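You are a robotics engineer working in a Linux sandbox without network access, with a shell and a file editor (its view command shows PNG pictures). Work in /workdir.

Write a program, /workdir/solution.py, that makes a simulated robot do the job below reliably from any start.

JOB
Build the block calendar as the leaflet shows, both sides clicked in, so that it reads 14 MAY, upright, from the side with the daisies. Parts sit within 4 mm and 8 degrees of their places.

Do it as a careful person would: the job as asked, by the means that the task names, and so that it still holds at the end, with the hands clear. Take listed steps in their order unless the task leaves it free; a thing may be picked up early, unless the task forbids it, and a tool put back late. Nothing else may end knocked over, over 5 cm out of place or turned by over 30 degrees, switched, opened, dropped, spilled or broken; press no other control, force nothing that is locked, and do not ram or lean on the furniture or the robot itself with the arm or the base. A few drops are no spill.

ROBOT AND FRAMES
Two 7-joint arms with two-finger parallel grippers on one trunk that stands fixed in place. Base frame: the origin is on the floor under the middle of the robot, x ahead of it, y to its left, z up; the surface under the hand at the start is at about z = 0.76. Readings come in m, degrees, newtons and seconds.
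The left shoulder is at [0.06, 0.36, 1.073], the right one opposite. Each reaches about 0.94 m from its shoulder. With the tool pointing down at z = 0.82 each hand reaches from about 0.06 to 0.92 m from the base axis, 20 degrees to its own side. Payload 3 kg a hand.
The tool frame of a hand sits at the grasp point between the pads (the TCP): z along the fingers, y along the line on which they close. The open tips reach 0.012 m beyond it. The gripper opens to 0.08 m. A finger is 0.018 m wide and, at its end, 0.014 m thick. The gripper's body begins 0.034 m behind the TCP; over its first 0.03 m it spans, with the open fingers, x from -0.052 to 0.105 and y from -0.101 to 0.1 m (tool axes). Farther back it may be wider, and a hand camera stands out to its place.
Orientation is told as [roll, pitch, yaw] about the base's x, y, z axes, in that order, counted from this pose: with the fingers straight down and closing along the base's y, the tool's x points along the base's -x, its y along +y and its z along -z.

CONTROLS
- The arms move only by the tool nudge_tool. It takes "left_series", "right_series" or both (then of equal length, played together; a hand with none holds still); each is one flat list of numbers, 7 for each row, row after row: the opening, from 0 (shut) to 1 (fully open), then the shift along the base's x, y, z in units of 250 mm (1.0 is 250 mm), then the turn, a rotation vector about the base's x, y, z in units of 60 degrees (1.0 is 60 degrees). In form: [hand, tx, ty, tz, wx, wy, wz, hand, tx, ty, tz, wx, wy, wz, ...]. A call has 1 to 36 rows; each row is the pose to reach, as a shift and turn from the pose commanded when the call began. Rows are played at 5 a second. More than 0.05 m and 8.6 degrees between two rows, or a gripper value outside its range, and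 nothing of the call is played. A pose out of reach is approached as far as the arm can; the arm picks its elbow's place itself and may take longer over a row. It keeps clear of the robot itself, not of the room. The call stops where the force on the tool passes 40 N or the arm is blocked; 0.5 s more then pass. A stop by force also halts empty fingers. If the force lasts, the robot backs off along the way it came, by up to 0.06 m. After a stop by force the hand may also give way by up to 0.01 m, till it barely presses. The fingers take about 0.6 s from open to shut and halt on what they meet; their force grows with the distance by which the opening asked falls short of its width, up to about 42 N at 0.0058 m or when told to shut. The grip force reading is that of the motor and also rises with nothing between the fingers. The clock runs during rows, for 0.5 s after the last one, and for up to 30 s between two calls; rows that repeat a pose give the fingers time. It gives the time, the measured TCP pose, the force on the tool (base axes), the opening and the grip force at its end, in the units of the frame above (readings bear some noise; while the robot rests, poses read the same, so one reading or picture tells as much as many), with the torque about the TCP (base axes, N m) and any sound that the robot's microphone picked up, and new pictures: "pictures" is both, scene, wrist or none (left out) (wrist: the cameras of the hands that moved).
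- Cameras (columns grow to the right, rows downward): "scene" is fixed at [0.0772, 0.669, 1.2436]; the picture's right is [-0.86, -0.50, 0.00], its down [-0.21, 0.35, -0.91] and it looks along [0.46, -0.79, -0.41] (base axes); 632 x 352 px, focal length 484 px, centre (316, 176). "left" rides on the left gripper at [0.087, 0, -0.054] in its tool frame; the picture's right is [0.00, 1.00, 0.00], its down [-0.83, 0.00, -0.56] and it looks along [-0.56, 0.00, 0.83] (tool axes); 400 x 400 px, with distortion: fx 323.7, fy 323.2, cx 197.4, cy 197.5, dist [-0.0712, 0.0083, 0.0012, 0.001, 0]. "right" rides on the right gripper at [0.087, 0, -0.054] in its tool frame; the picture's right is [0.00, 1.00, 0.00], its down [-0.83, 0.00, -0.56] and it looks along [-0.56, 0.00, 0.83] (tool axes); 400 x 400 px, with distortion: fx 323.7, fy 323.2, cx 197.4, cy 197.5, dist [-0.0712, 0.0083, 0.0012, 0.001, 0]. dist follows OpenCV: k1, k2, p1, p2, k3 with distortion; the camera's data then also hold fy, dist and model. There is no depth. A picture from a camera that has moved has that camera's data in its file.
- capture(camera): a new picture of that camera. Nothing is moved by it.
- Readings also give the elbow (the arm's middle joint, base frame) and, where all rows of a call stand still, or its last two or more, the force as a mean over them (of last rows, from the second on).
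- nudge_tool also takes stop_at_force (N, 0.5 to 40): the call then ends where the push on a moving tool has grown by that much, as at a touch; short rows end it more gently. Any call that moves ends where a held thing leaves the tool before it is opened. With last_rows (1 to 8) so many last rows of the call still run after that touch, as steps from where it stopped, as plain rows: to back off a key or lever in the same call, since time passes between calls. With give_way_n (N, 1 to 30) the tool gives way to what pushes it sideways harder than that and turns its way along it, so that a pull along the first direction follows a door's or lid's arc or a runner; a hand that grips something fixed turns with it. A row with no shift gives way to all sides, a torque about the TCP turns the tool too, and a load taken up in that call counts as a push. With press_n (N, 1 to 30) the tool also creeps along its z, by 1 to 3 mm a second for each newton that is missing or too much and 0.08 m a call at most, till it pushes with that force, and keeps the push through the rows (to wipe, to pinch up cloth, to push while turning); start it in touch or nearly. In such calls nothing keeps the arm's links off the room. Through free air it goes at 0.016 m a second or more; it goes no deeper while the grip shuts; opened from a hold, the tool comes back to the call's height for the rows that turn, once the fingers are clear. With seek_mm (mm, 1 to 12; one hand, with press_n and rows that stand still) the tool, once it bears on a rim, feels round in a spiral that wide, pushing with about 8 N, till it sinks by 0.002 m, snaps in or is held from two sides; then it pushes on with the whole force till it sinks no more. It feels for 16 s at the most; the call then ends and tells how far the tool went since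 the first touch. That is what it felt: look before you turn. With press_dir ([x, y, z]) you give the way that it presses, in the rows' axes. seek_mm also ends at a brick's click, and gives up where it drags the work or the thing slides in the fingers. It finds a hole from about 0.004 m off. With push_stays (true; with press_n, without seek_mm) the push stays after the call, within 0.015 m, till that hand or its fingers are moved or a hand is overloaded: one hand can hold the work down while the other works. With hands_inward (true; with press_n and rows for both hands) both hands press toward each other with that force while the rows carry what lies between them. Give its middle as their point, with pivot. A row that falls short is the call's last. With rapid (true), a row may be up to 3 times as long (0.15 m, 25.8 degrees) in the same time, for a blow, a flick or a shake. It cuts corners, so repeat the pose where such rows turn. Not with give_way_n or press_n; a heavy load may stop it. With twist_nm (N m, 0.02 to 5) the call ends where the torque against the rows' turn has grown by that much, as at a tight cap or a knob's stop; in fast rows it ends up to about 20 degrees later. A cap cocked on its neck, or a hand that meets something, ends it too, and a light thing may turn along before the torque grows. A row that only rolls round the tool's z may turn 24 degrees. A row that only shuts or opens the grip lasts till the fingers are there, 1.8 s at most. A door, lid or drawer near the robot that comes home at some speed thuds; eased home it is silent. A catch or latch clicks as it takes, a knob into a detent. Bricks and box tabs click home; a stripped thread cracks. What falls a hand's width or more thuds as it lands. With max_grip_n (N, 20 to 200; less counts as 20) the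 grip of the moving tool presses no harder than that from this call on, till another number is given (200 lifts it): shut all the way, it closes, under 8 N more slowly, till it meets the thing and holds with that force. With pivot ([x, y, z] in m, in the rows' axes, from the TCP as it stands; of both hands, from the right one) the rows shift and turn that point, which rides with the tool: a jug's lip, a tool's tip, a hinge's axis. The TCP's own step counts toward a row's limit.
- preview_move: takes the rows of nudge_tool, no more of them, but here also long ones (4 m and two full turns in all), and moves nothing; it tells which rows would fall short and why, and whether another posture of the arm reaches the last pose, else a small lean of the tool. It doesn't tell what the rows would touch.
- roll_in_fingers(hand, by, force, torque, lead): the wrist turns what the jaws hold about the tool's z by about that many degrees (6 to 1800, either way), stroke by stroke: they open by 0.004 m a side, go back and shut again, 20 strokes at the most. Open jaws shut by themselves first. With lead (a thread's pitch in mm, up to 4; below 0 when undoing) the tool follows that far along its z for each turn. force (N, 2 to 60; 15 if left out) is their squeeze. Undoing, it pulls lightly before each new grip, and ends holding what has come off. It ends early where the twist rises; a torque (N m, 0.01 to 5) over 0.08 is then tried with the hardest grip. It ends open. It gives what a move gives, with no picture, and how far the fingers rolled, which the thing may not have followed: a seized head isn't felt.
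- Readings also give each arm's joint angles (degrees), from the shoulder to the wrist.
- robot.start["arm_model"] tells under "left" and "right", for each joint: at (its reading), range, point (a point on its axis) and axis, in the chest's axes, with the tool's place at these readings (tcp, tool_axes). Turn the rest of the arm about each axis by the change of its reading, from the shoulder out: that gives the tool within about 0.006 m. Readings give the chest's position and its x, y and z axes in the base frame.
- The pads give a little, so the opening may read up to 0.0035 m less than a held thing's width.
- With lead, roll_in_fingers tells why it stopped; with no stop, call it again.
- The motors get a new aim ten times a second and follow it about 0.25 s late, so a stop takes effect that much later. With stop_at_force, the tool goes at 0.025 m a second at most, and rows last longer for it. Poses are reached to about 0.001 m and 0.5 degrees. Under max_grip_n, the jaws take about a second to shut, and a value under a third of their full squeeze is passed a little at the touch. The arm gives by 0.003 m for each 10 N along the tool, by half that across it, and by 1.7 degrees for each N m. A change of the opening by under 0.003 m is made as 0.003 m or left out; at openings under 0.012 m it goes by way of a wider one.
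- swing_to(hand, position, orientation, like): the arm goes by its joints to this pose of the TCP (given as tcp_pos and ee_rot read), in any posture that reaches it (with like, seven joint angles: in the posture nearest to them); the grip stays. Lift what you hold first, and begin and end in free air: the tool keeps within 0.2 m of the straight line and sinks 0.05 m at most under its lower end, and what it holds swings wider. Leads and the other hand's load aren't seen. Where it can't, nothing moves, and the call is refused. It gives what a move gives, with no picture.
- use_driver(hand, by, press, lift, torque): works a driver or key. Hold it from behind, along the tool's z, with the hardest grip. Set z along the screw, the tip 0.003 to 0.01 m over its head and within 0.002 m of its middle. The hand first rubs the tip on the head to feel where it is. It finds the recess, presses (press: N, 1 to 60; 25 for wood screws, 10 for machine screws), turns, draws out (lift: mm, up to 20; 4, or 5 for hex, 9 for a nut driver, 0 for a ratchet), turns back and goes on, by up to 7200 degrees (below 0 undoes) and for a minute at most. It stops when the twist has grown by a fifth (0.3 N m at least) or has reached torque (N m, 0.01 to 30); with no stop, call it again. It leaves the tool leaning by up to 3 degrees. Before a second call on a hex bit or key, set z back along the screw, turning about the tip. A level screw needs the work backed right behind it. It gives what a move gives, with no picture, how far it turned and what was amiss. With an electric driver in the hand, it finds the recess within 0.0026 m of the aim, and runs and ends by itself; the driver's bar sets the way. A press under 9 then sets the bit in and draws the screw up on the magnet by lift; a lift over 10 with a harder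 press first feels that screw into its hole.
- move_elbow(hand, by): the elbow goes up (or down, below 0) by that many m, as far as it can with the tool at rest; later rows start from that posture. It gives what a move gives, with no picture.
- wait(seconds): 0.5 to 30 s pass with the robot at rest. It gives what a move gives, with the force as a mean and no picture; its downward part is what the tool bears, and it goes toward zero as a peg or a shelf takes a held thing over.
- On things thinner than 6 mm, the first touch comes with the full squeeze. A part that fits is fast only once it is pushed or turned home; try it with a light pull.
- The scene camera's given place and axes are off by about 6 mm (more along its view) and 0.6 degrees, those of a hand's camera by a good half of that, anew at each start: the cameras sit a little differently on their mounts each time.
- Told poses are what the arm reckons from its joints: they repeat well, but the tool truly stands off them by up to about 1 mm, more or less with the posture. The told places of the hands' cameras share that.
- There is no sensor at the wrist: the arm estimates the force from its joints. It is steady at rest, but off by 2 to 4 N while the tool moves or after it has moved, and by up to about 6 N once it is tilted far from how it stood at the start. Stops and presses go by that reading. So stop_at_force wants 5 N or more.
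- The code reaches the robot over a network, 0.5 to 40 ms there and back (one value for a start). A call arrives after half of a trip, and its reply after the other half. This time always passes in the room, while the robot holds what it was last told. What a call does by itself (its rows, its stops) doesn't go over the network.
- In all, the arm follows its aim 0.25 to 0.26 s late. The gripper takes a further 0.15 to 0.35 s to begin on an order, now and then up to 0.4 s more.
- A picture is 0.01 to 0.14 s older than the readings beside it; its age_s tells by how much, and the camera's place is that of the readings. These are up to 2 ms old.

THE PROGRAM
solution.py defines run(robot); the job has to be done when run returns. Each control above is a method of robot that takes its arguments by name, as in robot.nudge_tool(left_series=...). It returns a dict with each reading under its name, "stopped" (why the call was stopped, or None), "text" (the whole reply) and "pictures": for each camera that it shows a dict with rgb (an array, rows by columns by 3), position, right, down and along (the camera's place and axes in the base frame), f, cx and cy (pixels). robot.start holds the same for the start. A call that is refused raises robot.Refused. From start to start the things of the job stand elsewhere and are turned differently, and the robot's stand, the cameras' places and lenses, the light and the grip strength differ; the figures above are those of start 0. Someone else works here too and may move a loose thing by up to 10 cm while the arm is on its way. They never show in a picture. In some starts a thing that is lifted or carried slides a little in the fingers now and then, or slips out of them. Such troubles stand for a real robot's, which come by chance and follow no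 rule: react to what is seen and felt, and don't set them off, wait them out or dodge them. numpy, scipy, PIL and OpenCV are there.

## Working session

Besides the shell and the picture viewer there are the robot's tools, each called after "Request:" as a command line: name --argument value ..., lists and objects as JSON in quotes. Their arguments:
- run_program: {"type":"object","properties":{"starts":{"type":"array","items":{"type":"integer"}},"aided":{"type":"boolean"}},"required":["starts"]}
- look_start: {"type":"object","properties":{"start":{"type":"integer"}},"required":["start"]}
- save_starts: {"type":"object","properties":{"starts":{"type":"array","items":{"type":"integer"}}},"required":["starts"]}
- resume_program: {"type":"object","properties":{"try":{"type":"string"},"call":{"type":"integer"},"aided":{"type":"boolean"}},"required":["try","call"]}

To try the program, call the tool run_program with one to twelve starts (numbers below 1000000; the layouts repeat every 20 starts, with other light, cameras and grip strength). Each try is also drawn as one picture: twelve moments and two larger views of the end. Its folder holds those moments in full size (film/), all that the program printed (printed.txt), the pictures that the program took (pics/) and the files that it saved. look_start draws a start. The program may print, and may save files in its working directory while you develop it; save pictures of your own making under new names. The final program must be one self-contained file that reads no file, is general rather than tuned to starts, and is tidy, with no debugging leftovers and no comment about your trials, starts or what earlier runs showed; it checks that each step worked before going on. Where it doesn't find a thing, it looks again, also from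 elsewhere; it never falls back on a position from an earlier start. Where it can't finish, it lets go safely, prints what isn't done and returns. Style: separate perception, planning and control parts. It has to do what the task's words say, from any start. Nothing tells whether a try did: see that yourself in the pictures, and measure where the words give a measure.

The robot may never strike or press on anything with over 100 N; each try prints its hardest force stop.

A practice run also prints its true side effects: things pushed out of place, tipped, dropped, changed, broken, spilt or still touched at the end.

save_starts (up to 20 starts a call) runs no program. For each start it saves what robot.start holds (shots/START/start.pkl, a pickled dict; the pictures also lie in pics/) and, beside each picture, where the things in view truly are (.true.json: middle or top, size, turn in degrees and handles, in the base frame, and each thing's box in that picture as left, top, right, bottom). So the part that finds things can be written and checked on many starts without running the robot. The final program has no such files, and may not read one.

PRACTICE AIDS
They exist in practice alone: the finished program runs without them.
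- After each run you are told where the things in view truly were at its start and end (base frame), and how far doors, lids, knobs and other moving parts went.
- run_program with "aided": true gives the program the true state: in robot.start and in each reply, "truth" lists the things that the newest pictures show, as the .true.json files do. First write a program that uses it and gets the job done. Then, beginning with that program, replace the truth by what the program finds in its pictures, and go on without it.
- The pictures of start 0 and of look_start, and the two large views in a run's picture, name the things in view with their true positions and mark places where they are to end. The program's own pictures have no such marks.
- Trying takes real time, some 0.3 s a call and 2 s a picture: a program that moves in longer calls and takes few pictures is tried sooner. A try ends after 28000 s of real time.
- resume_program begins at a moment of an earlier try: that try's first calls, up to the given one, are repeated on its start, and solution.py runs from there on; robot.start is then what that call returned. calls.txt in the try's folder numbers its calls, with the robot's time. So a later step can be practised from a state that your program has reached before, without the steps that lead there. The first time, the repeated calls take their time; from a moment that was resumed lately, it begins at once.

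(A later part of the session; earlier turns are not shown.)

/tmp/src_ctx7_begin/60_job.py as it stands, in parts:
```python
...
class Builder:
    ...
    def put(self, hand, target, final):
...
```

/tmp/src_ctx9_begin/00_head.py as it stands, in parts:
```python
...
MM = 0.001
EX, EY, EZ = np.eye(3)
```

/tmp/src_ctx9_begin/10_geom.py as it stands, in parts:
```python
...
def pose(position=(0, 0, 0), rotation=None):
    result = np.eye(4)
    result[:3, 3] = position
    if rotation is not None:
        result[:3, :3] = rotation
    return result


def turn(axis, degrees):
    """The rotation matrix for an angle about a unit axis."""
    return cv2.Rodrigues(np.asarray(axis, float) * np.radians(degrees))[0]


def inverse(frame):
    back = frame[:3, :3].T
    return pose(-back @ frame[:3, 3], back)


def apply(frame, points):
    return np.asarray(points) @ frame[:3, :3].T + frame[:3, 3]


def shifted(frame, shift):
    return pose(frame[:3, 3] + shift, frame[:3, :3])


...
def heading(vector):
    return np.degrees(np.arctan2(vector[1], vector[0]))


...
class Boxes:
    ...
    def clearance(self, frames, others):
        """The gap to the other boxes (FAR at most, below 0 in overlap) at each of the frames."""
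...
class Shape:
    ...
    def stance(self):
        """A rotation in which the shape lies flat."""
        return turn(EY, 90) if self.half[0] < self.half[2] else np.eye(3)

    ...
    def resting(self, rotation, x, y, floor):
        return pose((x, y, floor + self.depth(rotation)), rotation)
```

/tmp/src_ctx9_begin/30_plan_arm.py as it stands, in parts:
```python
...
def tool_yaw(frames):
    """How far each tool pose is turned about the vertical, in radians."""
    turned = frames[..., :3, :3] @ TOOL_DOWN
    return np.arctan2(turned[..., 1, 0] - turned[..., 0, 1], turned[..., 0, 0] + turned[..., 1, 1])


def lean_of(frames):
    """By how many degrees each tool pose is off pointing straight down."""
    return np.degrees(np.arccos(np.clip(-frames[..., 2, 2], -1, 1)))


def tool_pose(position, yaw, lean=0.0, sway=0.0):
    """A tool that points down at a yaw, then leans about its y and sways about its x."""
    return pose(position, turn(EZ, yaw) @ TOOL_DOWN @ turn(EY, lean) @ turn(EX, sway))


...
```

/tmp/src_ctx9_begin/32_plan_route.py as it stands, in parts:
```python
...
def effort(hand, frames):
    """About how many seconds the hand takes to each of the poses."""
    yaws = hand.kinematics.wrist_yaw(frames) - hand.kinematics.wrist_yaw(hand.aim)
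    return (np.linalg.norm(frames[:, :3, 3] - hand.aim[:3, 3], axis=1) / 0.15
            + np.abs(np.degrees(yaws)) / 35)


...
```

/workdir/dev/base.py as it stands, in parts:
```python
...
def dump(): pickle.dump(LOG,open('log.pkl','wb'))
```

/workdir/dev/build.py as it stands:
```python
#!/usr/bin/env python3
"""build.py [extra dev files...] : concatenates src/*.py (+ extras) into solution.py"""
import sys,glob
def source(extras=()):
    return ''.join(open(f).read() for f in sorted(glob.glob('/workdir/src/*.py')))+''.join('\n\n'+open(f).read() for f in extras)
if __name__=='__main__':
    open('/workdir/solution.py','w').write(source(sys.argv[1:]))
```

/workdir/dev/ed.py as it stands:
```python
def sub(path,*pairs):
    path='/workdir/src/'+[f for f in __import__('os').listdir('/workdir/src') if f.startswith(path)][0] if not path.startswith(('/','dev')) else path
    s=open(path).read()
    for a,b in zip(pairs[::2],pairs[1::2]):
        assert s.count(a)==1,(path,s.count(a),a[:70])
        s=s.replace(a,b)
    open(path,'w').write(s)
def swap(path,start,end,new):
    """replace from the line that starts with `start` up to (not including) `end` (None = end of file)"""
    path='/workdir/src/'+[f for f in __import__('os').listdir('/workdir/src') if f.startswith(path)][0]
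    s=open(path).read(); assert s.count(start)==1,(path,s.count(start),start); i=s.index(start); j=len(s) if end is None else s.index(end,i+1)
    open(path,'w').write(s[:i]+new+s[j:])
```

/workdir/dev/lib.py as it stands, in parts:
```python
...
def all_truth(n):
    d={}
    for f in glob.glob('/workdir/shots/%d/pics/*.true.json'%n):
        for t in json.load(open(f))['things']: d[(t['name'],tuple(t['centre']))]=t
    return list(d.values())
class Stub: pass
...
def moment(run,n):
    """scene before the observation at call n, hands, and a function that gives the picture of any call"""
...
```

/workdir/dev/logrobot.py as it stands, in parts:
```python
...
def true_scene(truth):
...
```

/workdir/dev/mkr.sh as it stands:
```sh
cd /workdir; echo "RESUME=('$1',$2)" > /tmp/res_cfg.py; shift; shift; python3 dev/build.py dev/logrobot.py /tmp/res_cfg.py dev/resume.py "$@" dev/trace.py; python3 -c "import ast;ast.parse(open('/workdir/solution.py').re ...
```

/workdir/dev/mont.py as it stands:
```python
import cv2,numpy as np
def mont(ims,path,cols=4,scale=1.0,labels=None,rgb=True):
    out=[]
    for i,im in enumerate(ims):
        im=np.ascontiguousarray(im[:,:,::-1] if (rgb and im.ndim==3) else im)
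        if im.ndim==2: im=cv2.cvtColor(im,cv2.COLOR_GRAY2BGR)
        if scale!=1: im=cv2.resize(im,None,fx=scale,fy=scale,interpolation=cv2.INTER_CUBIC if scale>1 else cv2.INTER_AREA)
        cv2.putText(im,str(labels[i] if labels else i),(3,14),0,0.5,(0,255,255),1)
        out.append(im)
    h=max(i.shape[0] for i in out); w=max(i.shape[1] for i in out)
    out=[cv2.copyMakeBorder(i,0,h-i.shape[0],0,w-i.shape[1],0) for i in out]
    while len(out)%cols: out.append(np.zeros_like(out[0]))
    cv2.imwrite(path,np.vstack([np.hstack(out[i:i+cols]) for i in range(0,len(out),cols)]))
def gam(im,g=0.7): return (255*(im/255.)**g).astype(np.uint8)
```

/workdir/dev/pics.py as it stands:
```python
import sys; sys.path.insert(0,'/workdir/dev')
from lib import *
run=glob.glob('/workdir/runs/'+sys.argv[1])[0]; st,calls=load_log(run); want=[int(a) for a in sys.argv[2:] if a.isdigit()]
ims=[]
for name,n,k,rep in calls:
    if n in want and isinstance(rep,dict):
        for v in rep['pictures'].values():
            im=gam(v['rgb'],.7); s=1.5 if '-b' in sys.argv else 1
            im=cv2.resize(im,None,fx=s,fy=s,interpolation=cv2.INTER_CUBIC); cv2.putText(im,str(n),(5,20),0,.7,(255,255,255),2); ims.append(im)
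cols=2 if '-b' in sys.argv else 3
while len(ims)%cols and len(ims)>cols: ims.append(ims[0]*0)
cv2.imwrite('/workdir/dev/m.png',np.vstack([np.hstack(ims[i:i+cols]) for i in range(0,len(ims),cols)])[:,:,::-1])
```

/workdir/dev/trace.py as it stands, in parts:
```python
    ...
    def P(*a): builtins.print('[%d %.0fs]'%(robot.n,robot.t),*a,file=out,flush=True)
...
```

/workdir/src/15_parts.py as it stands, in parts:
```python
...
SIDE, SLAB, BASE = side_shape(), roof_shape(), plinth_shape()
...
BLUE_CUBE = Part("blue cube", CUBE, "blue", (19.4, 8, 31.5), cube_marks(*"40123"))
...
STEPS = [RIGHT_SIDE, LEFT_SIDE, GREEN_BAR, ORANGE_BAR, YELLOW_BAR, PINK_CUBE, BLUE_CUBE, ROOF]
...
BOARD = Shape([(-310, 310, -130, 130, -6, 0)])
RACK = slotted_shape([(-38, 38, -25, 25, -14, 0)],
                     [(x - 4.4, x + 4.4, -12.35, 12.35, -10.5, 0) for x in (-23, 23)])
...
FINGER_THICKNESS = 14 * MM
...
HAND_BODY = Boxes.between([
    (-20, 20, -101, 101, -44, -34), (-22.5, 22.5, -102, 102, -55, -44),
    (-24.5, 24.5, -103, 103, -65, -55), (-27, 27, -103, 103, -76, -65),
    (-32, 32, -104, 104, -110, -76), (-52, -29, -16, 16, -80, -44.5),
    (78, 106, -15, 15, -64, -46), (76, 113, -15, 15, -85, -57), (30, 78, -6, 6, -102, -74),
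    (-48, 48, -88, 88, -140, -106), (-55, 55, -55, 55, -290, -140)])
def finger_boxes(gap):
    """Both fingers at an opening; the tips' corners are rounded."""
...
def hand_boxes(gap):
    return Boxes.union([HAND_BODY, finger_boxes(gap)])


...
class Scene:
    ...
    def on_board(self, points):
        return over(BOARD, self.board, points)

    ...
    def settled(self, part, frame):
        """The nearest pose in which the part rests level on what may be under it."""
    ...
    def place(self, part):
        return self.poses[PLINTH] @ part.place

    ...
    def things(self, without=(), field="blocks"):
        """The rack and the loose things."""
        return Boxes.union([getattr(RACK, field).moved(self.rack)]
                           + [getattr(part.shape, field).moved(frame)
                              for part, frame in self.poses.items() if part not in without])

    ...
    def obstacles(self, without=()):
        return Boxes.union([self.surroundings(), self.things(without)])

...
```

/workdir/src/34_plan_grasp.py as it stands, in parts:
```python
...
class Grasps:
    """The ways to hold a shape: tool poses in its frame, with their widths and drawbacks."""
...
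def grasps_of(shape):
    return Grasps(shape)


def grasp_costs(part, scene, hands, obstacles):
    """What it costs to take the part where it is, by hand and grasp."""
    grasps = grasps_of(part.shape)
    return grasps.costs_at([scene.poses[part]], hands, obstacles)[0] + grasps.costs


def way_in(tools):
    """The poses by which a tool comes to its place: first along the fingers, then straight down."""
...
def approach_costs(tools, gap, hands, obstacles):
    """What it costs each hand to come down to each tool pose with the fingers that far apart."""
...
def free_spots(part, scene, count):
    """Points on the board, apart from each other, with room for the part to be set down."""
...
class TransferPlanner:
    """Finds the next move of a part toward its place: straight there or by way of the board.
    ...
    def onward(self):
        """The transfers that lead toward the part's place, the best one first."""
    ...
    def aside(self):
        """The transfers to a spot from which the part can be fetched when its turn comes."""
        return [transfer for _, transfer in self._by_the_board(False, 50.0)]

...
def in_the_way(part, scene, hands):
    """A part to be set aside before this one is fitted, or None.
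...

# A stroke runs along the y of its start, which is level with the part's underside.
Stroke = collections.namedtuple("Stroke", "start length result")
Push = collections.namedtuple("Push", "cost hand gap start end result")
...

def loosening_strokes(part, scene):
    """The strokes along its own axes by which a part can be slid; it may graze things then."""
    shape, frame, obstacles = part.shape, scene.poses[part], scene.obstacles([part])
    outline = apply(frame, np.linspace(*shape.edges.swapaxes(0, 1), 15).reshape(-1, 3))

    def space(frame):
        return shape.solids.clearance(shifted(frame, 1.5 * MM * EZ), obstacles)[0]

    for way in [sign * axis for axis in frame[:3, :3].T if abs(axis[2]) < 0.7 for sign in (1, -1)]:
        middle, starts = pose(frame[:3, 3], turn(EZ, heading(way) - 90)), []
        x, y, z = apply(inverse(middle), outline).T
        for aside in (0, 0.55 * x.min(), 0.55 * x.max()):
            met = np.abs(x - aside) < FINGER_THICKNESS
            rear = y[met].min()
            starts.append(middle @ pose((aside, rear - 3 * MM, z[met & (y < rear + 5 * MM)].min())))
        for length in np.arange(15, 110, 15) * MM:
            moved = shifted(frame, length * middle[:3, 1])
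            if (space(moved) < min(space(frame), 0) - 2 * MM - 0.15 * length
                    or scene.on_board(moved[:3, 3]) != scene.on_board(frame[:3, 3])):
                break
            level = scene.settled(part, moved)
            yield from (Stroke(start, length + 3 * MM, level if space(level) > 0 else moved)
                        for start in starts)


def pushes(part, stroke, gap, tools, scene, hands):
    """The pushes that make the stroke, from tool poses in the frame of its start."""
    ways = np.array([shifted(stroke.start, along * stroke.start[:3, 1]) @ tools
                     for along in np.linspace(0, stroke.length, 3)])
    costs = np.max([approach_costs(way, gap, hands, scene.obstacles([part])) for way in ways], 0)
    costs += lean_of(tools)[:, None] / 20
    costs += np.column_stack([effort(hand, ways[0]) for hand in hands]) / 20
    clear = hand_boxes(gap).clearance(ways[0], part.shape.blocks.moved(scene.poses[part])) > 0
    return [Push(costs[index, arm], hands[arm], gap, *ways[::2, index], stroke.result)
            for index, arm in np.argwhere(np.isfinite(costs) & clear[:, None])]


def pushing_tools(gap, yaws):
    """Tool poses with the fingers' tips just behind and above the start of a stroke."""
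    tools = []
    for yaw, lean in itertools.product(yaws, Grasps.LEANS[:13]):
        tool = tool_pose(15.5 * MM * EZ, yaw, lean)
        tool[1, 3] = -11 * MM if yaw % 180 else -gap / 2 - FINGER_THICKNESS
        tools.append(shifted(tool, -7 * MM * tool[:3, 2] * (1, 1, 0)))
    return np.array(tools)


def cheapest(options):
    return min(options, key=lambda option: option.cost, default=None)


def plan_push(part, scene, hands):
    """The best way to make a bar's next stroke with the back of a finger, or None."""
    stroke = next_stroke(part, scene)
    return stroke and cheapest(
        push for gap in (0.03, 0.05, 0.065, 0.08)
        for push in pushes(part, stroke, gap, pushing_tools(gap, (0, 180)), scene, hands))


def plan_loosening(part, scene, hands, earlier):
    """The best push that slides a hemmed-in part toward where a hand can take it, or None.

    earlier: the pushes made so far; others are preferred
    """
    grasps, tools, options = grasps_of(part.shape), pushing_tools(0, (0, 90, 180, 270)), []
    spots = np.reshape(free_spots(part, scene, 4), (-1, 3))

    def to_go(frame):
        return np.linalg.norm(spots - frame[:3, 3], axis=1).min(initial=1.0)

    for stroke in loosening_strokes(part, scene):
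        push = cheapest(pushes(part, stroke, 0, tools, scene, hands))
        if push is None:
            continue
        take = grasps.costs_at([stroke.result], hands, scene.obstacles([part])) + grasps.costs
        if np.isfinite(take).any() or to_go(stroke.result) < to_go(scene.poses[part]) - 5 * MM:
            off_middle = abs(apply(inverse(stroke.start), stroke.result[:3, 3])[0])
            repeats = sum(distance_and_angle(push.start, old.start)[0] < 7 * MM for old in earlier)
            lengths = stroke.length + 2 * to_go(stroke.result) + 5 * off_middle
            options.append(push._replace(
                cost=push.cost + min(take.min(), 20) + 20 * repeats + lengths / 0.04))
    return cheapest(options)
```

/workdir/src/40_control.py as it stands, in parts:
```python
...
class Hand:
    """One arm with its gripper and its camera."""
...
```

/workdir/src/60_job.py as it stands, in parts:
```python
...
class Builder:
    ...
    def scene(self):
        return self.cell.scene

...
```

```bash
cd /workdir; python3 dev/pics.py 044_start81 249 251 258; cat > /tmp/a.py <<'E'
exec(open('/workdir/dev/lib.py').read())
sc,H,pic=moment('044_start81',262)
p=BLUE_CUBE; print(sc.poses[p], [q.name for q in sc.built])
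print('in board', (inverse(sc.board)@sc.poses[p])[:3,3])
pl=TransferPlanner(p,sc,H)
print('take',np.isfinite(pl.take).sum(1),pl.take.min(1),'put',np.isfinite(pl.put).sum((0,2)),pl.put.min((0,2)))
print('onward',len(pl.onward()),'aside',len(pl.aside()))
print('spots',free_spots(p,sc,4))
st=list(loosening_strokes(p,sc)); print(len(st))
for s in st[::3]: print(s.start[:3,1],s.length,len(pushes(p,s,0,pushing_tools(0,(0,90,180,270)),sc,H)))
g=grasps_of(p.shape); T=sc.poses[p]@g.tools; ob=sc.obstacles([p])
ok=(T[:,2,2]<-.4)&(abs(T[:,2,1])<.65); T=T[ok]
body=np.min([HAND_BODY.clearance(s,ob) for s in way_in(T)],0); fin=np.min([finger_boxes(.042).clearance(s,ob) for s in way_in(T)],0)
room=np.column_stack([h.kinematics.room(T) for h in H])
for i in np.argsort(-np.minimum(body,fin+.002))[:12]: print('%.1f %.1f'%(body[i]*1e3,fin[i]*1e3),room[i],'yaw %.0f lean %.0f'%(np.degrees(tool_yaw(T[i])),lean_of(T[i])),T[i,:3,3])
E
python3 /tmp/a.py
```

```text
[[ 0.982  0.188 -0.002  0.765]
 [-0.188  0.982 -0.001  0.125]
 [ 0.001  0.002  1.     0.785]
 [ 0.     0.     0.     1.   ]] ['right side', 'left side', 'green bar', 'orange bar', 'yellow bar', 'pink cube']
in board [-0.115  0.072  0.019]
take [0 0] [inf inf] put [78 71] [0. 0.]
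onward 0 aside 0
spots [array([0.673, 0.139, 0.766]), array([0.653, 0.219, 0.766]), array([ 0.753, -0.141,  0.766]), array([ 0.653, -0.121,  0.766])]
45
[ 0.982 -0.188  0.   ] 0.018 0
[ 0.982 -0.188  0.   ] 0.033 0
[ 0.982 -0.188  0.   ] 0.048 0
[-0.982  0.188  0.   ] 0.018 0
[-0.982  0.188  0.   ] 0.033 0
[-0.982  0.188  0.   ] 0.048 0
[-0.982  0.188  0.   ] 0.063 0
[-0.982  0.188  0.   ] 0.078 0
[-0.982  0.188  0.   ] 0.093 0
[-0.982  0.188  0.   ] 0.108 0
[0.188 0.982 0.   ] 0.018 0
[0.188 0.982 0.   ] 0.033 0
[-0.188 -0.982  0.   ] 0.018 0
[-0.188 -0.982  0.   ] 0.033 0
[-0.188 -0.982  0.   ] 0.048 0
4.3 30.0 [-90. -90.] yaw -11 lean 22 [0.775 0.123 0.803]
2.8 16.4 [-90. -90.] yaw -11 lean 22 [0.771 0.123 0.803]
2.1 17.5 [-90. -90.] yaw -11 lean 15 [0.774 0.123 0.803]
1.9 30.0 [ 32.884 -90.   ] yaw -101 lean 15 [0.765 0.123 0.803]
1.5 30.0 [ 32.705 -90.   ] yaw -101 lean 15 [0.764 0.119 0.803]
1.5 30.0 [ 33.925 -90.   ] yaw -101 lean 8 [0.764 0.116 0.802]
1.4 30.0 [ 31.412 -90.   ] yaw -101 lean 22 [0.766 0.131 0.803]
1.2 30.0 [ 33.058 -90.   ] yaw -101 lean 15 [0.766 0.127 0.803]
0.8 30.0 [ 34.078 -90.   ] yaw -101 lean 8 [0.764 0.12  0.802]
0.5 30.0 [ 33.225 -90.   ] yaw -101 lean 15 [0.767 0.131 0.803]
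0.5 30.0 [  4.747 -90.   ] yaw 79 lean 8 [0.764 0.116 0.802]
0.5 30.0 [  5.025 -90.   ] yaw 79 lean 8 [0.764 0.12  0.802]
```

View /workdir/dev/m.png

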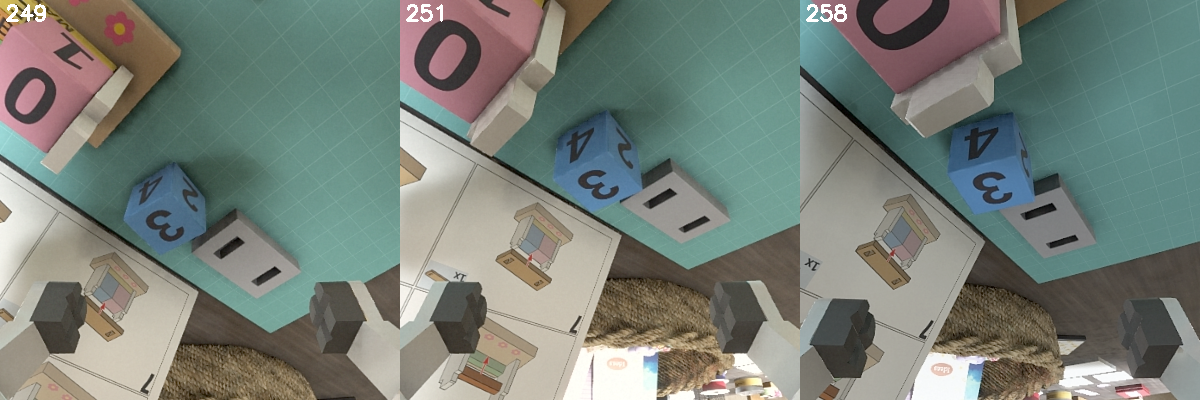

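```bash
cd /workdir; cat dev/plan_all.py | head -40; cat dev/slips.py | head -30; sed -n 100,150p src/10_geom.py
```

```text
exec(open('/workdir/dev/lib.py').read())
def desc(tool):
    z=tool[:3,2]; return 'y%4.0f t%2.0f'%(np.degrees(tool_yaw(tool)),np.degrees(np.arccos(-z[2])))
def simulate(sc,H,verbose):
    for part in STEPS:
        if part not in sc.poses: print('  missing',part.name); continue
        line=[]; bad=False
        for hop in range(8):
            t=time.time(); other=in_the_way(part,sc,H); p=other or part; P=TransferPlanner(p,sc,H,[]); T=P.aside() if other else P.onward(); t=time.time()-t
            if not T: line.append('NO PLAN %s take %.1f put %.1f'%(p.name,P.take.min(),P.put.min())); bad=True; break
            tr=T[0]; a,b=sc.poses[p]@tr.grasp,tr.target@tr.grasp
            gi=np.argmin(np.abs(P.grasps.tools-tr.grasp).sum((1,2))); hi=H.index(tr.hand); c=P.grasps.costs_at([tr.target],H,sc.obstacles([p]))[0,hi,gi]
            bad|=bool(other) or P.take[hi,gi]>7 or c>7 or hop>1
            line.append('%s%s w%.0f %s->%s c%.1f+%.1f %.0fs'%('ASIDE '+p.name+' ' if other else '',tr.hand.name[0],tr.width*1000,desc(a),desc(b),P.take[hi,gi],c,t))
            sc.poses[p]=sc.settled(p,tr.target)
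            if tr.final: break
        if part.shape is BAR and not 'NO' in line[-1]:
            sc.poses[part]=shifted(sc.poses[part],AskewBar(part,sc.poses[part],sc).play*AskewBar(part,sc.poses[part],sc).lead*sc.poses[PLINTH][:3,0])
            if plan_push(part,sc,H) is None:
                other=in_the_way(part,sc,H); bad=True; line.append('NO PUSH %s'%(other and other.name))
                if other: T=TransferPlanner(other,sc,H,[]).aside(); sc.poses[other]=sc.settled(other,T[0].target); line.append(str(plan_push(part,sc,H) is not None))
        if verbose or bad: print('  ',part.name.ljust(10),' | '.join(line))
        sc.poses[part]=sc.place(part); sc.built.append(part)
if __name__=='__main__':
  for n in map(int,sys.argv[2:]):
    r=Stub(); r.start=pickle.load(open('shots/%d/start.pkl'%n,'rb')); H=[Hand(r,h) for h in('left','right')]
    sc=true_scene(all_truth(n)+[t for t in all_truth(n+20) if 'side' not in t['name']]); print(n)
    if 'g' in sys.argv[1]: sc.gift_box=pose(sc.board[:3,3]+[.225,-.37,.091],turn(EZ,0))
    simulate(sc,H,'v' in sys.argv[1])
import pickle,glob,os,re,sys,numpy as np
for run in sorted(glob.glob('/workdir/runs/'+sys.argv[1])):
    if not os.path.exists(run+'/trace.txt'): continue
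    T=open(run+'/trace.txt').read(); chaos={int(m) for m in re.findall(r'\[(\d+) \d+s\] CHAOS',T)}
    f=open(run+'/log.pkl','rb'); pickle.load(f); C=[]
    try:
        while True: C.append(pickle.load(f))
    except EOFError: pass
    for m in re.finditer(r'\[(\d+) \d+s\] >> Trying again: the (.*) slipped',T):
        n=int(m[1])
        if any(0<=n-c<3 for c in chaos): continue
        name,_,k,rep=[c for c in C if c[1]<=n and c[0]=='nudge_tool'][-1]; h='left' if 'left_series' in k else 'right'
        g=[c for c in C if c[1]<n and c[0]=='nudge_tool' and h+'_series' in c[2] and c[2][h+'_series'][0]>0][-1]
        g2=[c for c in C if c[1]==g[1]+2][0][3]
        p=np.array(rep[h+'_tcp_pos']); q=np.array(g2[h+'_tcp_pos'])
        print(os.path.basename(run),n,m[2],'calls since grip',n-g[1]-2,'t %.1f'%(rep['t']-g2['t']),'rise %.0f away %.0f'%((p-q)[2]*1000,np.linalg.norm((p-q)[:2])*1000),'z',p[2],(rep['stopped'] or '')[:16],len(k[h+'_series'])//7)
        """Boxes along the axes from their spans (x0, x1, y0, y1, z0, z1) in millimetres."""
        spans = np.array(spans, float).reshape(-1, 3, 2) * MM
        axes = np.tile(np.eye(3), (len(spans), 1, 1))
        return cls(spans.mean(2), axes, np.abs(spans[..., 1] - spans[..., 0]) / 2)

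    @classmethod
    def union(cls, sets):
        sets = [cls.between([])] + list(sets)
        return cls(*(np.concatenate([getattr(boxes, field) for boxes in sets])
                     for field in ("centres", "axes", "halves")))

    def moved(self, frame):
        return Boxes(apply(frame, self.centres), frame[:3, :3] @ self.axes, self.halves)

    def grown(self, margin):
        return Boxes(self.centres, self.axes, self.halves + margin)

    def _local(self, points):
        """Each point in the axes of each box."""
        along = points @ self.axes.transpose(1, 0, 2).reshape(3, -1)
        return (along.reshape(len(points), *self.centres.shape)
                - np.einsum("ki,kij->kj", self.centres, self.axes))

    def distances(self, points):
        """The distance of each point from each box."""
        return np.linalg.norm(np.maximum(np.abs(self._local(points)) - self.halves, 0), axis=2)

    def hide(self, points, eye):
        """Tells for each point whether a box lies between it and the eye."""
        if not len(points) or not len(self.centres):
            return np.zeros(len(points), bool)
        start = self._local(points)
        way = self._local(eye[None]) - start
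        way[np.abs(way) < 1e-9] = 1e-9
        halves = self.halves - 0.05 * MM
        first, second = (-halves - start) / way, (halves - start) / way
        enter, leave = np.minimum(first, second).max(2), np.maximum(first, second).min(2)
        return ((enter < leave) & (leave > 0) & (enter < 1)).any(1)

    def clearance(self, frames, others):
        """The gap to the other boxes (FAR at most, below 0 in overlap) at each of the frames."""
        frames = np.asarray(frames).reshape(-1, 4, 4)
        if len(frames) > self.BATCH:
            return np.concatenate([self.clearance(frames[at:at + self.BATCH], others)
                                   for at in range(0, len(frames), self.BATCH)])
        gaps = np.full(len(frames), self.FAR)
        if not len(frames) or not len(self.centres) or not len(others.centres):
            return gaps
        centres = self.centres @ frames[:, :3, :3].transpose(0, 2, 1) + frames[:, None, :3, 3]
        apart = others.distances(centres.reshape(-1, 3)).reshape(*centres.shape[:2], -1)
        radii = np.linalg.norm(self.halves, axis=1)[:, None]
```

```bash
cd /workdir; cat > dev/mc.py <<'E'
"""dev: how often a dropped part lies where the planner has no way. args: seed count | 'hard' k n"""
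exec(open('/workdir/dev/lib.py').read())
L={}
def layout(n):
    if n not in L:
        r=Stub(); r.start=pickle.load(open('shots/%d/start.pkl'%n,'rb')); H=[Hand(r,h) for h in('left','right')]
        for h in H: h.aim=tool_pose((0.42,0.52*h.side,1.05),0)
        L[n]=H,all_truth(n)+[t for t in all_truth(n+20) if 'side' not in t['name']]
    H,T=L[n]; sc=true_scene(T); sc.gift_box=pose(sc.board[:3,3]+[.225,-.37,.091],turn(EZ,0)); return sc,H
def case(n,k,frame=None):
    sc,H=layout(n); part=STEPS[k]
    for p in STEPS[:k]: sc.poses[p]=sc.place(p); sc.built.append(p)
    if frame is not None: sc.poses[part]=frame
    return sc,H,part
def simulate(sc,H,part):
    line=[]; old=[]
    for hop in range(10):
        other=in_the_way(part,sc,H); p=other or part; P=TransferPlanner(p,sc,H,[]); T=P.aside() if other else P.onward()
        if T:
            if T[0].final: return True,line
            line.append('aside' if other else 'hop'); sc.poses[p]=sc.settled(p,T[0].target); continue
        t=time.time(); plan=plan_loosening(p,sc,H,old)
        if plan is None: return False,line+['DEAD '+p.name]
        old.append(plan); line.append('slide%.0f(%.0fs)'%(1e3*np.linalg.norm((plan.result-sc.poses[p])[:3,3]),time.time()-t)); sc.poses[p]=plan.result
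    return False,line
if sys.argv[1]=='hard':
    hard=pickle.load(open('/tmp/hard.pkl','rb'))[int(sys.argv[2])::int(sys.argv[3])]
    for i,n,k,frame in hard:
        if len(sys.argv)>4 and str(i) not in sys.argv[4:]: continue
        sc,H,part=case(n,k,frame); loc=(inverse(sc.board)@frame)
        ok,line=simulate(sc,H,part); print(i,'ok ' if ok else 'BAD',n,part.name,(loc[:2,3]*1e3).round(0),'bx %.2f'%sc.board[0,3],' '.join(line),flush=True)
else:
    rng=np.random.default_rng(int(sys.argv[1])); hard=[]; tot=collections.Counter()
    while sum(tot.values())<int(sys.argv[2]):
        n,k=int(rng.integers(20)),int(rng.integers(8)); sc,H,part=case(n,k)
        if part not in sc.poses: continue
        a,b=sc.poses[part][:3,3],sc.place(part)[:3,3]; s=rng.random()*(rng.random()<.5)
        xy=(a+s*(b-a))[:2]+rng.normal(0,.035,2)
        frame=part.shape.resting(turn(EZ,rng.uniform(0,360))@part.shape.stance@part.shape.symmetries[rng.integers(len(part.shape.symmetries))][:3,:3],*xy,sc.floor)
        if not sc.on_board(frame[:3,3]) or part.shape.blocks.clearance(shifted(frame,1*MM*EZ),sc.obstacles([part]))[0]<0.5*MM: continue
        sc.poses[part]=frame; tot[part.name]+=1
        if np.isinf(grasp_costs(part,sc,H,sc.obstacles([part])).min()): hard.append((len(hard),n,k,frame))
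    print(tot,collections.Counter(STEPS[h[2]].name for h in hard)); pickle.dump(hard,open('/tmp/hard.pkl','wb'))
E
time python3 dev/mc.py 1 1200
```

```text
Counter({'pink cube': 221, 'yellow bar': 214, 'green bar': 188, 'blue cube': 182, 'orange bar': 172, 'roof': 136, 'left side': 49, 'right side': 38}) Counter({'right side': 10, 'orange bar': 7, 'left side': 4, 'yellow bar': 4, 'blue cube': 3, 'green bar': 3, 'pink cube': 2, 'roof': 2})
real	1m56.982s
user	1m56.552s
sys	0m0.191s
```

```bash
cd /workdir; export OMP_NUM_THREADS=1; time (python3 dev/mc.py hard 0 2 > /tmp/o1.txt 2>&1 & python3 dev/mc.py hard 1 2 > /tmp/o2.txt 2>&1; wait); sort -n /tmp/o1.txt /tmp/o2.txt | cut -c1-150
```

```text
0 BAD 5 right side [-20.  97.] bx 0.69 slide60(2s) DEAD right side
1 BAD 1 left side [-115.  104.] bx 0.69 DEAD left side
2 ok  11 left side [-280.   47.] bx 0.55 aside hop
3 BAD 1 orange bar [81. 90.] bx 0.69 aside DEAD orange bar
4 BAD 10 left side [-81. 102.] bx 0.69 slide15(1s) DEAD left side
5 BAD 12 blue cube [ 51. 110.] bx 0.65 DEAD blue cube
6 BAD 10 right side [-118.   97.] bx 0.69 DEAD right side
7 BAD 15 right side [-95. 101.] bx 0.55 DEAD right side
8 ok  11 right side [-66. 101.] bx 0.55 slide45(1s) slide45(2s) hop
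9 ok  15 right side [-100.   97.] bx 0.55 slide15(1s) hop
10 ok  1 right side [-124.   94.] bx 0.69 aside hop
11 BAD 12 yellow bar [58. 80.] bx 0.65 DEAD yellow bar
12 BAD 1 orange bar [255. 114.] bx 0.69 DEAD orange bar
13 BAD 0 yellow bar [-60.  94.] bx 0.55 DEAD yellow bar
14 BAD 9 orange bar [ 94. 119.] bx 0.65 DEAD orange bar
15 BAD 14 right side [-79. 100.] bx 0.55 slide30(2s) slide15(1s) slide15(1s) DEAD right side
16 BAD 14 blue cube [-79.  70.] bx 0.55 DEAD blue cube
17 BAD 8 pink cube [-13.  95.] bx 0.74 aside DEAD pink cube
18 ok  9 roof [151.  99.] bx 0.65 slide90(3s)
19 ok  6 roof [ 12. -33.] bx 0.59 slide90(5s)
20 ok  17 green bar [77. 75.] bx 0.55 aside hop
21 BAD 0 yellow bar [-64. 121.] bx 0.55 DEAD yellow bar
22 BAD 17 right side [-108.  103.] bx 0.55 DEAD right side
23 BAD 8 pink cube [ 77. 111.] bx 0.74 aside DEAD pink cube
24 BAD 1 orange bar [256. 118.] bx 0.69 DEAD orange bar
25 ok  18 right side [-84.  96.] bx 0.65 aside slide15(1s) hop
26 BAD 8 left side [-264.  128.] bx 0.74 aside DEAD left side
27 BAD 16 right side [-15. 102.] bx 0.55 slide15(1s) slide15(1s) slide15(1s) DEAD right side
28 ok  1 orange bar [90. 93.] bx 0.69 aside hop
29 BAD 1 orange bar [ 48. 107.] bx 0.69 DEAD orange bar
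30 BAD 1 yellow bar [105.  68.] bx 0.69 DEAD yellow bar
31 BAD 8 green bar [-22. 110.] bx 0.74 aside DEAD green bar
32 BAD 1 blue cube [-92.  90.] bx 0.69 DEAD blue cube
33 BAD 14 green bar [277. 112.] bx 0.55 DEAD green bar
34 BAD 18 orange bar [23. 99.] bx 0.65 aside DEAD orange bar
real	1m42.536s
user	3m9.334s
sys	0m1.678s
```

```bash
cd /workdir; cat > /tmp/e1.py <<'E'
exec(open('/workdir/dev/ed.py').read())
swap('34_plan','def loosening_strokes','def pushing_tools','''def loosening_strokes(part, scene):
    """The strokes along its own or the board's axes that slide a part; it may graze things."""
    shape, frame, obstacles = part.shape, scene.poses[part], scene.obstacles([part])
    outline = apply(frame, np.linspace(*shape.edges.swapaxes(0, 1), 15).reshape(-1, 3))
    axes = [axis for axis in frame[:3, :3].T if abs(axis[2]) < 0.7]
    axes += [axis for axis in scene.board[:3, :2].T if np.abs(axes @ axis).max() < 0.97]

    def space(frame):
        return shape.solids.clearance(shifted(frame, 1.5 * MM * EZ), obstacles)[0]

    for way in [sign * axis for axis in axes for sign in (1, -1)]:
        middle, starts = pose(frame[:3, 3], turn(EZ, heading(way) - 90)), []
        x, y, z = apply(inverse(middle), outline).T
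        for aside in (0, 0.55 * x.min(), 0.55 * x.max()):
            met = np.abs(x - aside) < FINGER_THICKNESS
            rear = y[met].min()
            heights = z[met & (y < rear + 5 * MM)]
            starts.append(middle @ pose((aside, rear - 3 * MM,
                                         max(heights.min(), heights.max() - 16 * MM))))
        for length in np.array([15, 30, 50, 75, 105]) * MM:
            moved = shifted(frame, length * middle[:3, 1])
            if (space(moved) < min(space(frame), 0) - 2 * MM - 0.15 * length
                    or scene.on_board(moved[:3, 3]) != scene.on_board(frame[:3, 3])):
                break
            level = scene.settled(part, moved)
            yield from (Stroke(start, length + 3 * MM, level if space(level) > 0 else moved)
                        for start in starts)


def pushes(part, stroke, gap, tools, scene, hands):
    """The pushes that make the stroke, from tool poses in the frame of its start."""
    starts = stroke.start @ tools
    starts = starts[hand_boxes(gap).clearance(starts, part.shape.blocks.moved(scene.poses[part])) > 0]
    way, costs = stroke.length * stroke.start[:3, 1], np.zeros((len(starts), len(hands)))
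    for share in (0, 1, 0.5):
        costs = np.maximum(costs, approach_costs(pose(share * way) @ starts, gap, hands,
                                                 scene.obstacles([part])))
        starts, costs = (field[np.isfinite(costs).any(1)] for field in (starts, costs))
    costs += (lean_of(starts) / 20 + np.array([effort(hand, starts) for hand in hands]) / 20).T
    return [Push(costs[index, arm], hands[arm], gap, starts[index], shifted(starts[index], way),
                 stroke.result) for index, arm in np.argwhere(np.isfinite(costs))]


''')
sub('34_plan','def cheapest(options):','''def poking_tools():
    """Tool poses, turned all ways, with the shut fingers behind and above the start of a stroke."""
    tips = np.array(list(itertools.product((-8, 8), (-14, 14), (-4, 11)))) * MM
    tools = []
    for angles in itertools.product(range(0, 360, 30), (0, 15, -15, 30, -30, 44, -44), (0, 18, -18)):
        tool = tool_pose((0, 0, 0), *angles)
        x, y, z = apply(tool, tips).T
        low = z < z.min() + 16 * MM
        tools.append(shifted(tool, (-x[low].mean(), -y[low].max(), 3 * MM - z.min())))
    return np.array(tools)


def cheapest(options):''',
'grasps, tools, options = grasps_of(part.shape), pushing_tools(0, (0, 90, 180, 270)), []','grasps, tools, options = grasps_of(part.shape), poking_tools(), []',
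'def pushing_tools(gap, yaws):','def pushing_tools(gap):',
'itertools.product(yaws, Grasps.LEANS[:13])','itertools.product((0, 180), Grasps.LEANS[:13])',
'tool[1, 3] = -11 * MM if yaw % 180 else -gap / 2 - FINGER_THICKNESS','tool[1, 3] = -gap / 2 - FINGER_THICKNESS',
'pushing_tools(gap, (0, 180))','pushing_tools(gap)')
E
python3 /tmp/e1.py; export OMP_NUM_THREADS=1; time (python3 dev/mc.py hard 0 2 > /tmp/o1.txt 2>&1 & python3 dev/mc.py hard 1 2 > /tmp/o2.txt 2>&1; wait); sort -n /tmp/o1.txt /tmp/o2.txt | cut -c1-150
```

```text
0 BAD 5 right side [-20.  97.] bx 0.69 slide50(2s) slide15(2s) DEAD right side
1 BAD 1 left side [-115.  104.] bx 0.69 DEAD left side
2 ok  11 left side [-280.   47.] bx 0.55 aside hop
3 ok  1 orange bar [81. 90.] bx 0.69 aside slide105(4s)
4 ok  10 left side [-81. 102.] bx 0.69 slide106(3s) hop
5 ok  12 blue cube [ 51. 110.] bx 0.65 slide105(4s) hop hop
6 BAD 10 right side [-118.   97.] bx 0.69 DEAD right side
7 BAD 15 right side [-95. 101.] bx 0.55 slide30(2s) DEAD right side
8 BAD 11 right side [-66. 101.] bx 0.55 slide15(4s) slide15(3s) slide15(2s) DEAD right side
9 ok  15 right side [-100.   97.] bx 0.55 slide50(2s) hop
10 ok  1 right side [-124.   94.] bx 0.69 aside hop
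11 ok  12 yellow bar [58. 80.] bx 0.65 slide15(2s) hop hop
12 ok  1 orange bar [255. 114.] bx 0.69 slide50(9s)
13 ok  0 yellow bar [-60.  94.] bx 0.55 slide106(1s) hop hop hop
14 ok  9 orange bar [ 94. 119.] bx 0.65 slide30(3s) hop
15 BAD 14 right side [-79. 100.] bx 0.55 slide30(2s) slide15(1s) slide15(1s) DEAD right side
16 ok  14 blue cube [-79.  70.] bx 0.55 slide75(8s) hop
17 ok  8 pink cube [-13.  95.] bx 0.74 aside slide75(3s) hop hop
18 ok  9 roof [151.  99.] bx 0.65 slide75(3s)
19 ok  6 roof [ 12. -33.] bx 0.59 slide105(5s)
20 ok  17 green bar [77. 75.] bx 0.55 aside hop
21 BAD 0 yellow bar [-64. 121.] bx 0.55 DEAD yellow bar
22 BAD 17 right side [-108.  103.] bx 0.55 DEAD right side
23 ok  8 pink cube [ 77. 111.] bx 0.74 aside slide30(5s) hop
24 ok  1 orange bar [256. 118.] bx 0.69 slide75(7s)
25 ok  18 right side [-84.  96.] bx 0.65 aside slide106(3s) hop
26 BAD 8 left side [-264.  128.] bx 0.74 aside slide15(1s) DEAD left side
27 ok  16 right side [-15. 102.] bx 0.55 slide105(3s) slide105(3s) hop
28 ok  1 orange bar [90. 93.] bx 0.69 aside hop
29 ok  1 orange bar [ 48. 107.] bx 0.69 slide105(2s) hop
30 ok  1 yellow bar [105.  68.] bx 0.69 slide30(7s) hop hop
31 BAD 8 green bar [-22. 110.] bx 0.74 aside DEAD green bar
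32 ok  1 blue cube [-92.  90.] bx 0.69 slide15(9s) hop hop
33 ok  14 green bar [277. 112.] bx 0.55 slide50(6s)
34 ok  18 orange bar [23. 99.] bx 0.65 aside slide15(3s) slide105(3s) hop
real	3m43.230s
user	6m54.019s
sys	0m2.100s
```

```bash
cd /workdir; cat > /tmp/e1.py <<'E'
exec(open('/workdir/dev/ed.py').read())
sub('34_plan','''    axes += [axis for axis in scene.board[:3, :2].T if np.abs(axes @ axis).max() < 0.97]
''','''    others = [turn(EZ, angle) @ scene.board[:3, 0] for angle in range(0, 180, 30)]
    axes += [axis for axis in others if np.abs(axes @ axis).max() < 0.98]
''','''"""The strokes along its own or the board's axes that slide a part; it may graze things."""''','''"""The strokes along its axes and all round that slide a part; it may graze things then."""''')
E
python3 /tmp/e1.py; export OMP_NUM_THREADS=1; B="0 1 6 7 8 15 21 22 26 31"; time (python3 dev/mc.py hard 0 2 $B > /tmp/o1.txt 2>&1 & python3 dev/mc.py hard 1 2 $B > /tmp/o2.txt 2>&1; wait); sort -n /tmp/o1.txt /tmp/o2.txt | cut -c1-150
```

```text
0 ok  5 right side [-20.  97.] bx 0.69 slide50(3s) slide105(4s)
1 ok  1 left side [-115.  104.] bx 0.69 slide15(3s) slide30(3s) aside slide30(8s) hop
6 BAD 10 right side [-118.   97.] bx 0.69 DEAD right side
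7 BAD 15 right side [-95. 101.] bx 0.55 slide30(2s) DEAD right side
8 BAD 11 right side [-66. 101.] bx 0.55 slide15(4s) slide15(4s) slide15(3s) DEAD right side
15 BAD 14 right side [-79. 100.] bx 0.55 slide30(4s) slide15(2s) slide15(3s) DEAD right side
21 ok  0 yellow bar [-64. 121.] bx 0.55 slide30(5s) hop
22 ok  17 right side [-108.  103.] bx 0.55 slide15(4s) slide50(4s) hop
26 BAD 8 left side [-264.  128.] bx 0.74 aside slide15(1s) DEAD left side
31 BAD 8 green bar [-22. 110.] bx 0.74 aside DEAD green bar
real	1m5.170s
user	2m4.370s
sys	0m0.226s
```

```bash
cd /workdir; cat > /tmp/a.py <<'E'
import sys; sys.argv=['x','hard','0','1','none']
exec(open('/workdir/dev/mc.py').read())
ims=[]
for i,n,k,frame in hard:
    if i not in (6,7,8,15): continue
    sc,H,part=case(n,k,frame); simulate(sc,H,part); B=inverse(sc.board)
    im=np.full((220,400,3),255,np.uint8); U=lambda p:(int(apply(B,p)[0]*1000+280),int(170-apply(B,p)[1]*1000))
    for sh,f,c in [(RACK,sc.rack,(0,0,0)),(BOARD,sc.board,(0,150,150)),(SIDE,frame,(200,200,255))]+[(p.shape,f,(255,0,0) if p is part else (0,0,255)) for p,f in sc.poses.items()]:
        for a,b in apply(f,sh.edges): cv2.line(im,U(a),U(b),c)
    st=list(loosening_strokes(part,sc)); T=poking_tools(); ok=[s for s in st if pushes(part,s,0,T,sc,H)]
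    print(i,len(st),len(ok),sorted({(round(heading(B[:3,:3]@s.start[:3,1])),round(s.length*1e3)) for s in ok}), [U(p) for p in free_spots(part,sc,4)])
    ims.append(im)
cv2.imwrite('dev/m.png',np.vstack([np.hstack(ims[:2]),np.hstack(ims[2:])])[:,:,::-1])
E
python3 /tmp/a.py
```

```text
6 75 8 [(60, 18), (90, 18), (109, 18)] [(49, 210), (130, 190), (170, 110), (510, 109)]
7 60 0 [] [(30, 210), (510, 249), (470, 109)]
8 81 11 [(60, 18), (90, 18), (110, 18), (150, 18)] [(70, 250), (170, 110), (130, 190), (450, 249)]
15 57 6 [(87, 18), (120, 18), (150, 18), (150, 33)] [(129, 230), (210, 230), (49, 190), (390, 149)]
```

View /workdir/dev/m.png

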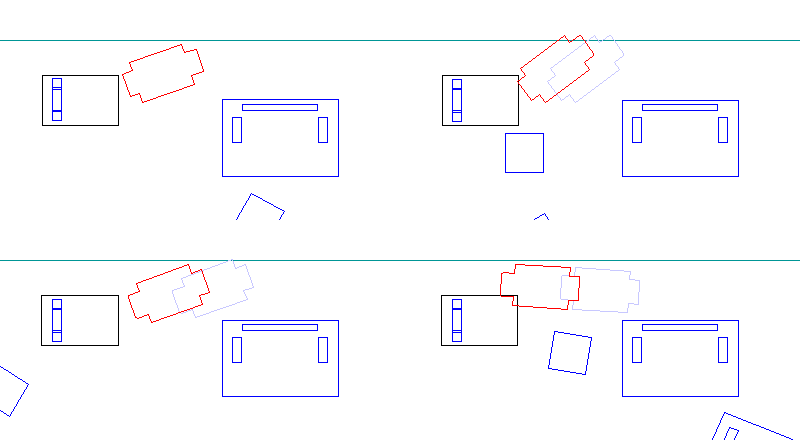

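```bash
cd /workdir; cat > /tmp/e1.py <<'E'
exec(open('/workdir/dev/ed.py').read())
sub('34_plan','''    starts = stroke.start @ tools
    starts = starts[hand_boxes(gap).clearance(starts, part.shape.blocks.moved(scene.poses[part])) > 0]
''','''    starts, body = stroke.start @ tools, part.shape.blocks.moved(scene.poses[part])
    starts = starts[hand_boxes(gap).clearance(starts, body) > 0]
''','''    for angles in itertools.product(range(0, 360, 30), (0, 15, -15, 30, -30, 44, -44), (0, 18, -18)):
''','''    for angles in itertools.product(range(0, 360, 30), range(-45, 46, 15), (0, 18, -18)):
''','''# A stroke runs along the y of its start, which is level with the part's underside.''','''# A stroke runs along the y of its start; the fingers' tips pass just above that line.''')
E
python3 /tmp/e1.py; awk 'length>100' src/*.py; sh dev/mkr.sh 044_start81 258; sed -n 258p runs/044_start81/calls.txt
```

```text
258 500.4 s capture
```

Request:
resume_program --try "044_start81" --call 258 --aided true

```text
start 81: the program ran to its end; ended at 674 s after 80 calls; force stops 0; side effects: none; picture: runs/045_start81/film.png
truly, at the start (base frame, m): green month bar middle [0.644, -0.269, 0.772], turned 106.0 degrees; orange month bar middle [0.774, -0.223, 0.772], turned 69.0 degrees; yellow month bar middle [0.721, -0.116, 0.772], turned -140.0 degrees; pink date cube middle [0.7, 0.287, 0.785], turned -34.0 degrees; blue date cube middle [0.728, 0.118, 0.785], turned 49.0 degrees; calendar roof middle [0.625, 0.014, 0.771], turned -75.0 degrees; calendar side middle [0.765, 0.233, 0.809], turned -90.0 degrees; calendar side middle [0.765, 0.187, 0.809], turned -90.0 degrees; calendar plinth middle [0.727, 0.01, 0.78], turned -90.0 degrees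; teal work board middle [0.695, 0.01, 0.77], turned -90.0 degrees; box lid middle [0.92, -0.36, 0.857], turned -90.0 degrees; gift box middle [0.92, -0.36, 0.808], turned -90.0 degrees
truly, at the end (base frame, m): yellow month bar middle [0.723, 0.005, 0.788], turned -90.0 degrees; pink date cube middle [0.735, 0.025, 0.813], turned -91.0 degrees; blue date cube middle [0.735, -0.014, 0.813], turned -91.0 degrees; calendar roof middle [0.736, 0.006, 0.842], turned -90.0 degrees; calendar side middle [0.736, 0.048, 0.811], turned -91.0 degrees; calendar side middle [0.735, -0.037, 0.811], turned -91.0 degrees
truly, parts that move: lemon print bag clip lever turns from 0 (shut) to 20 (open) degrees: -0 at the start, -0 to -0 on the way, -0 at the end; top right drawer cabinet drawer slides from 0 (shut) to 315 (open) mm: 0 at the start, 0 to 0 on the way, 0 at the end; label maker print key slides from 0 (shut) to 2 (open) mm: -0 at the start, -0 to -0 on the way, -0 at the end; label maker space key slides from 0 (shut) to 2 (open) mm: -0 at the start, -0 to -0 on the way, -0 at the end; embosser lever turns from -22 (shut) to 2 (open) degrees: -22 at the start, -22 to -22 on the way, -22 at the end; second right drawer cabinet drawer slides from 0 (shut) to 315 (open) mm: 0 at the start, 0 to 0 on the way, 0 at the end; label maker delete key slides from 0 (shut) to 2 (open) mm: -0 at the start, -0 to -0 on the way, -0 at the end; tie-dye memo pad cover turns from 0 (shut) to 190 (open) degrees: -0 at the start, -0 to -0 on the way, -0 at the end
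[79] The calendar is built and reads 14 MAY.
```

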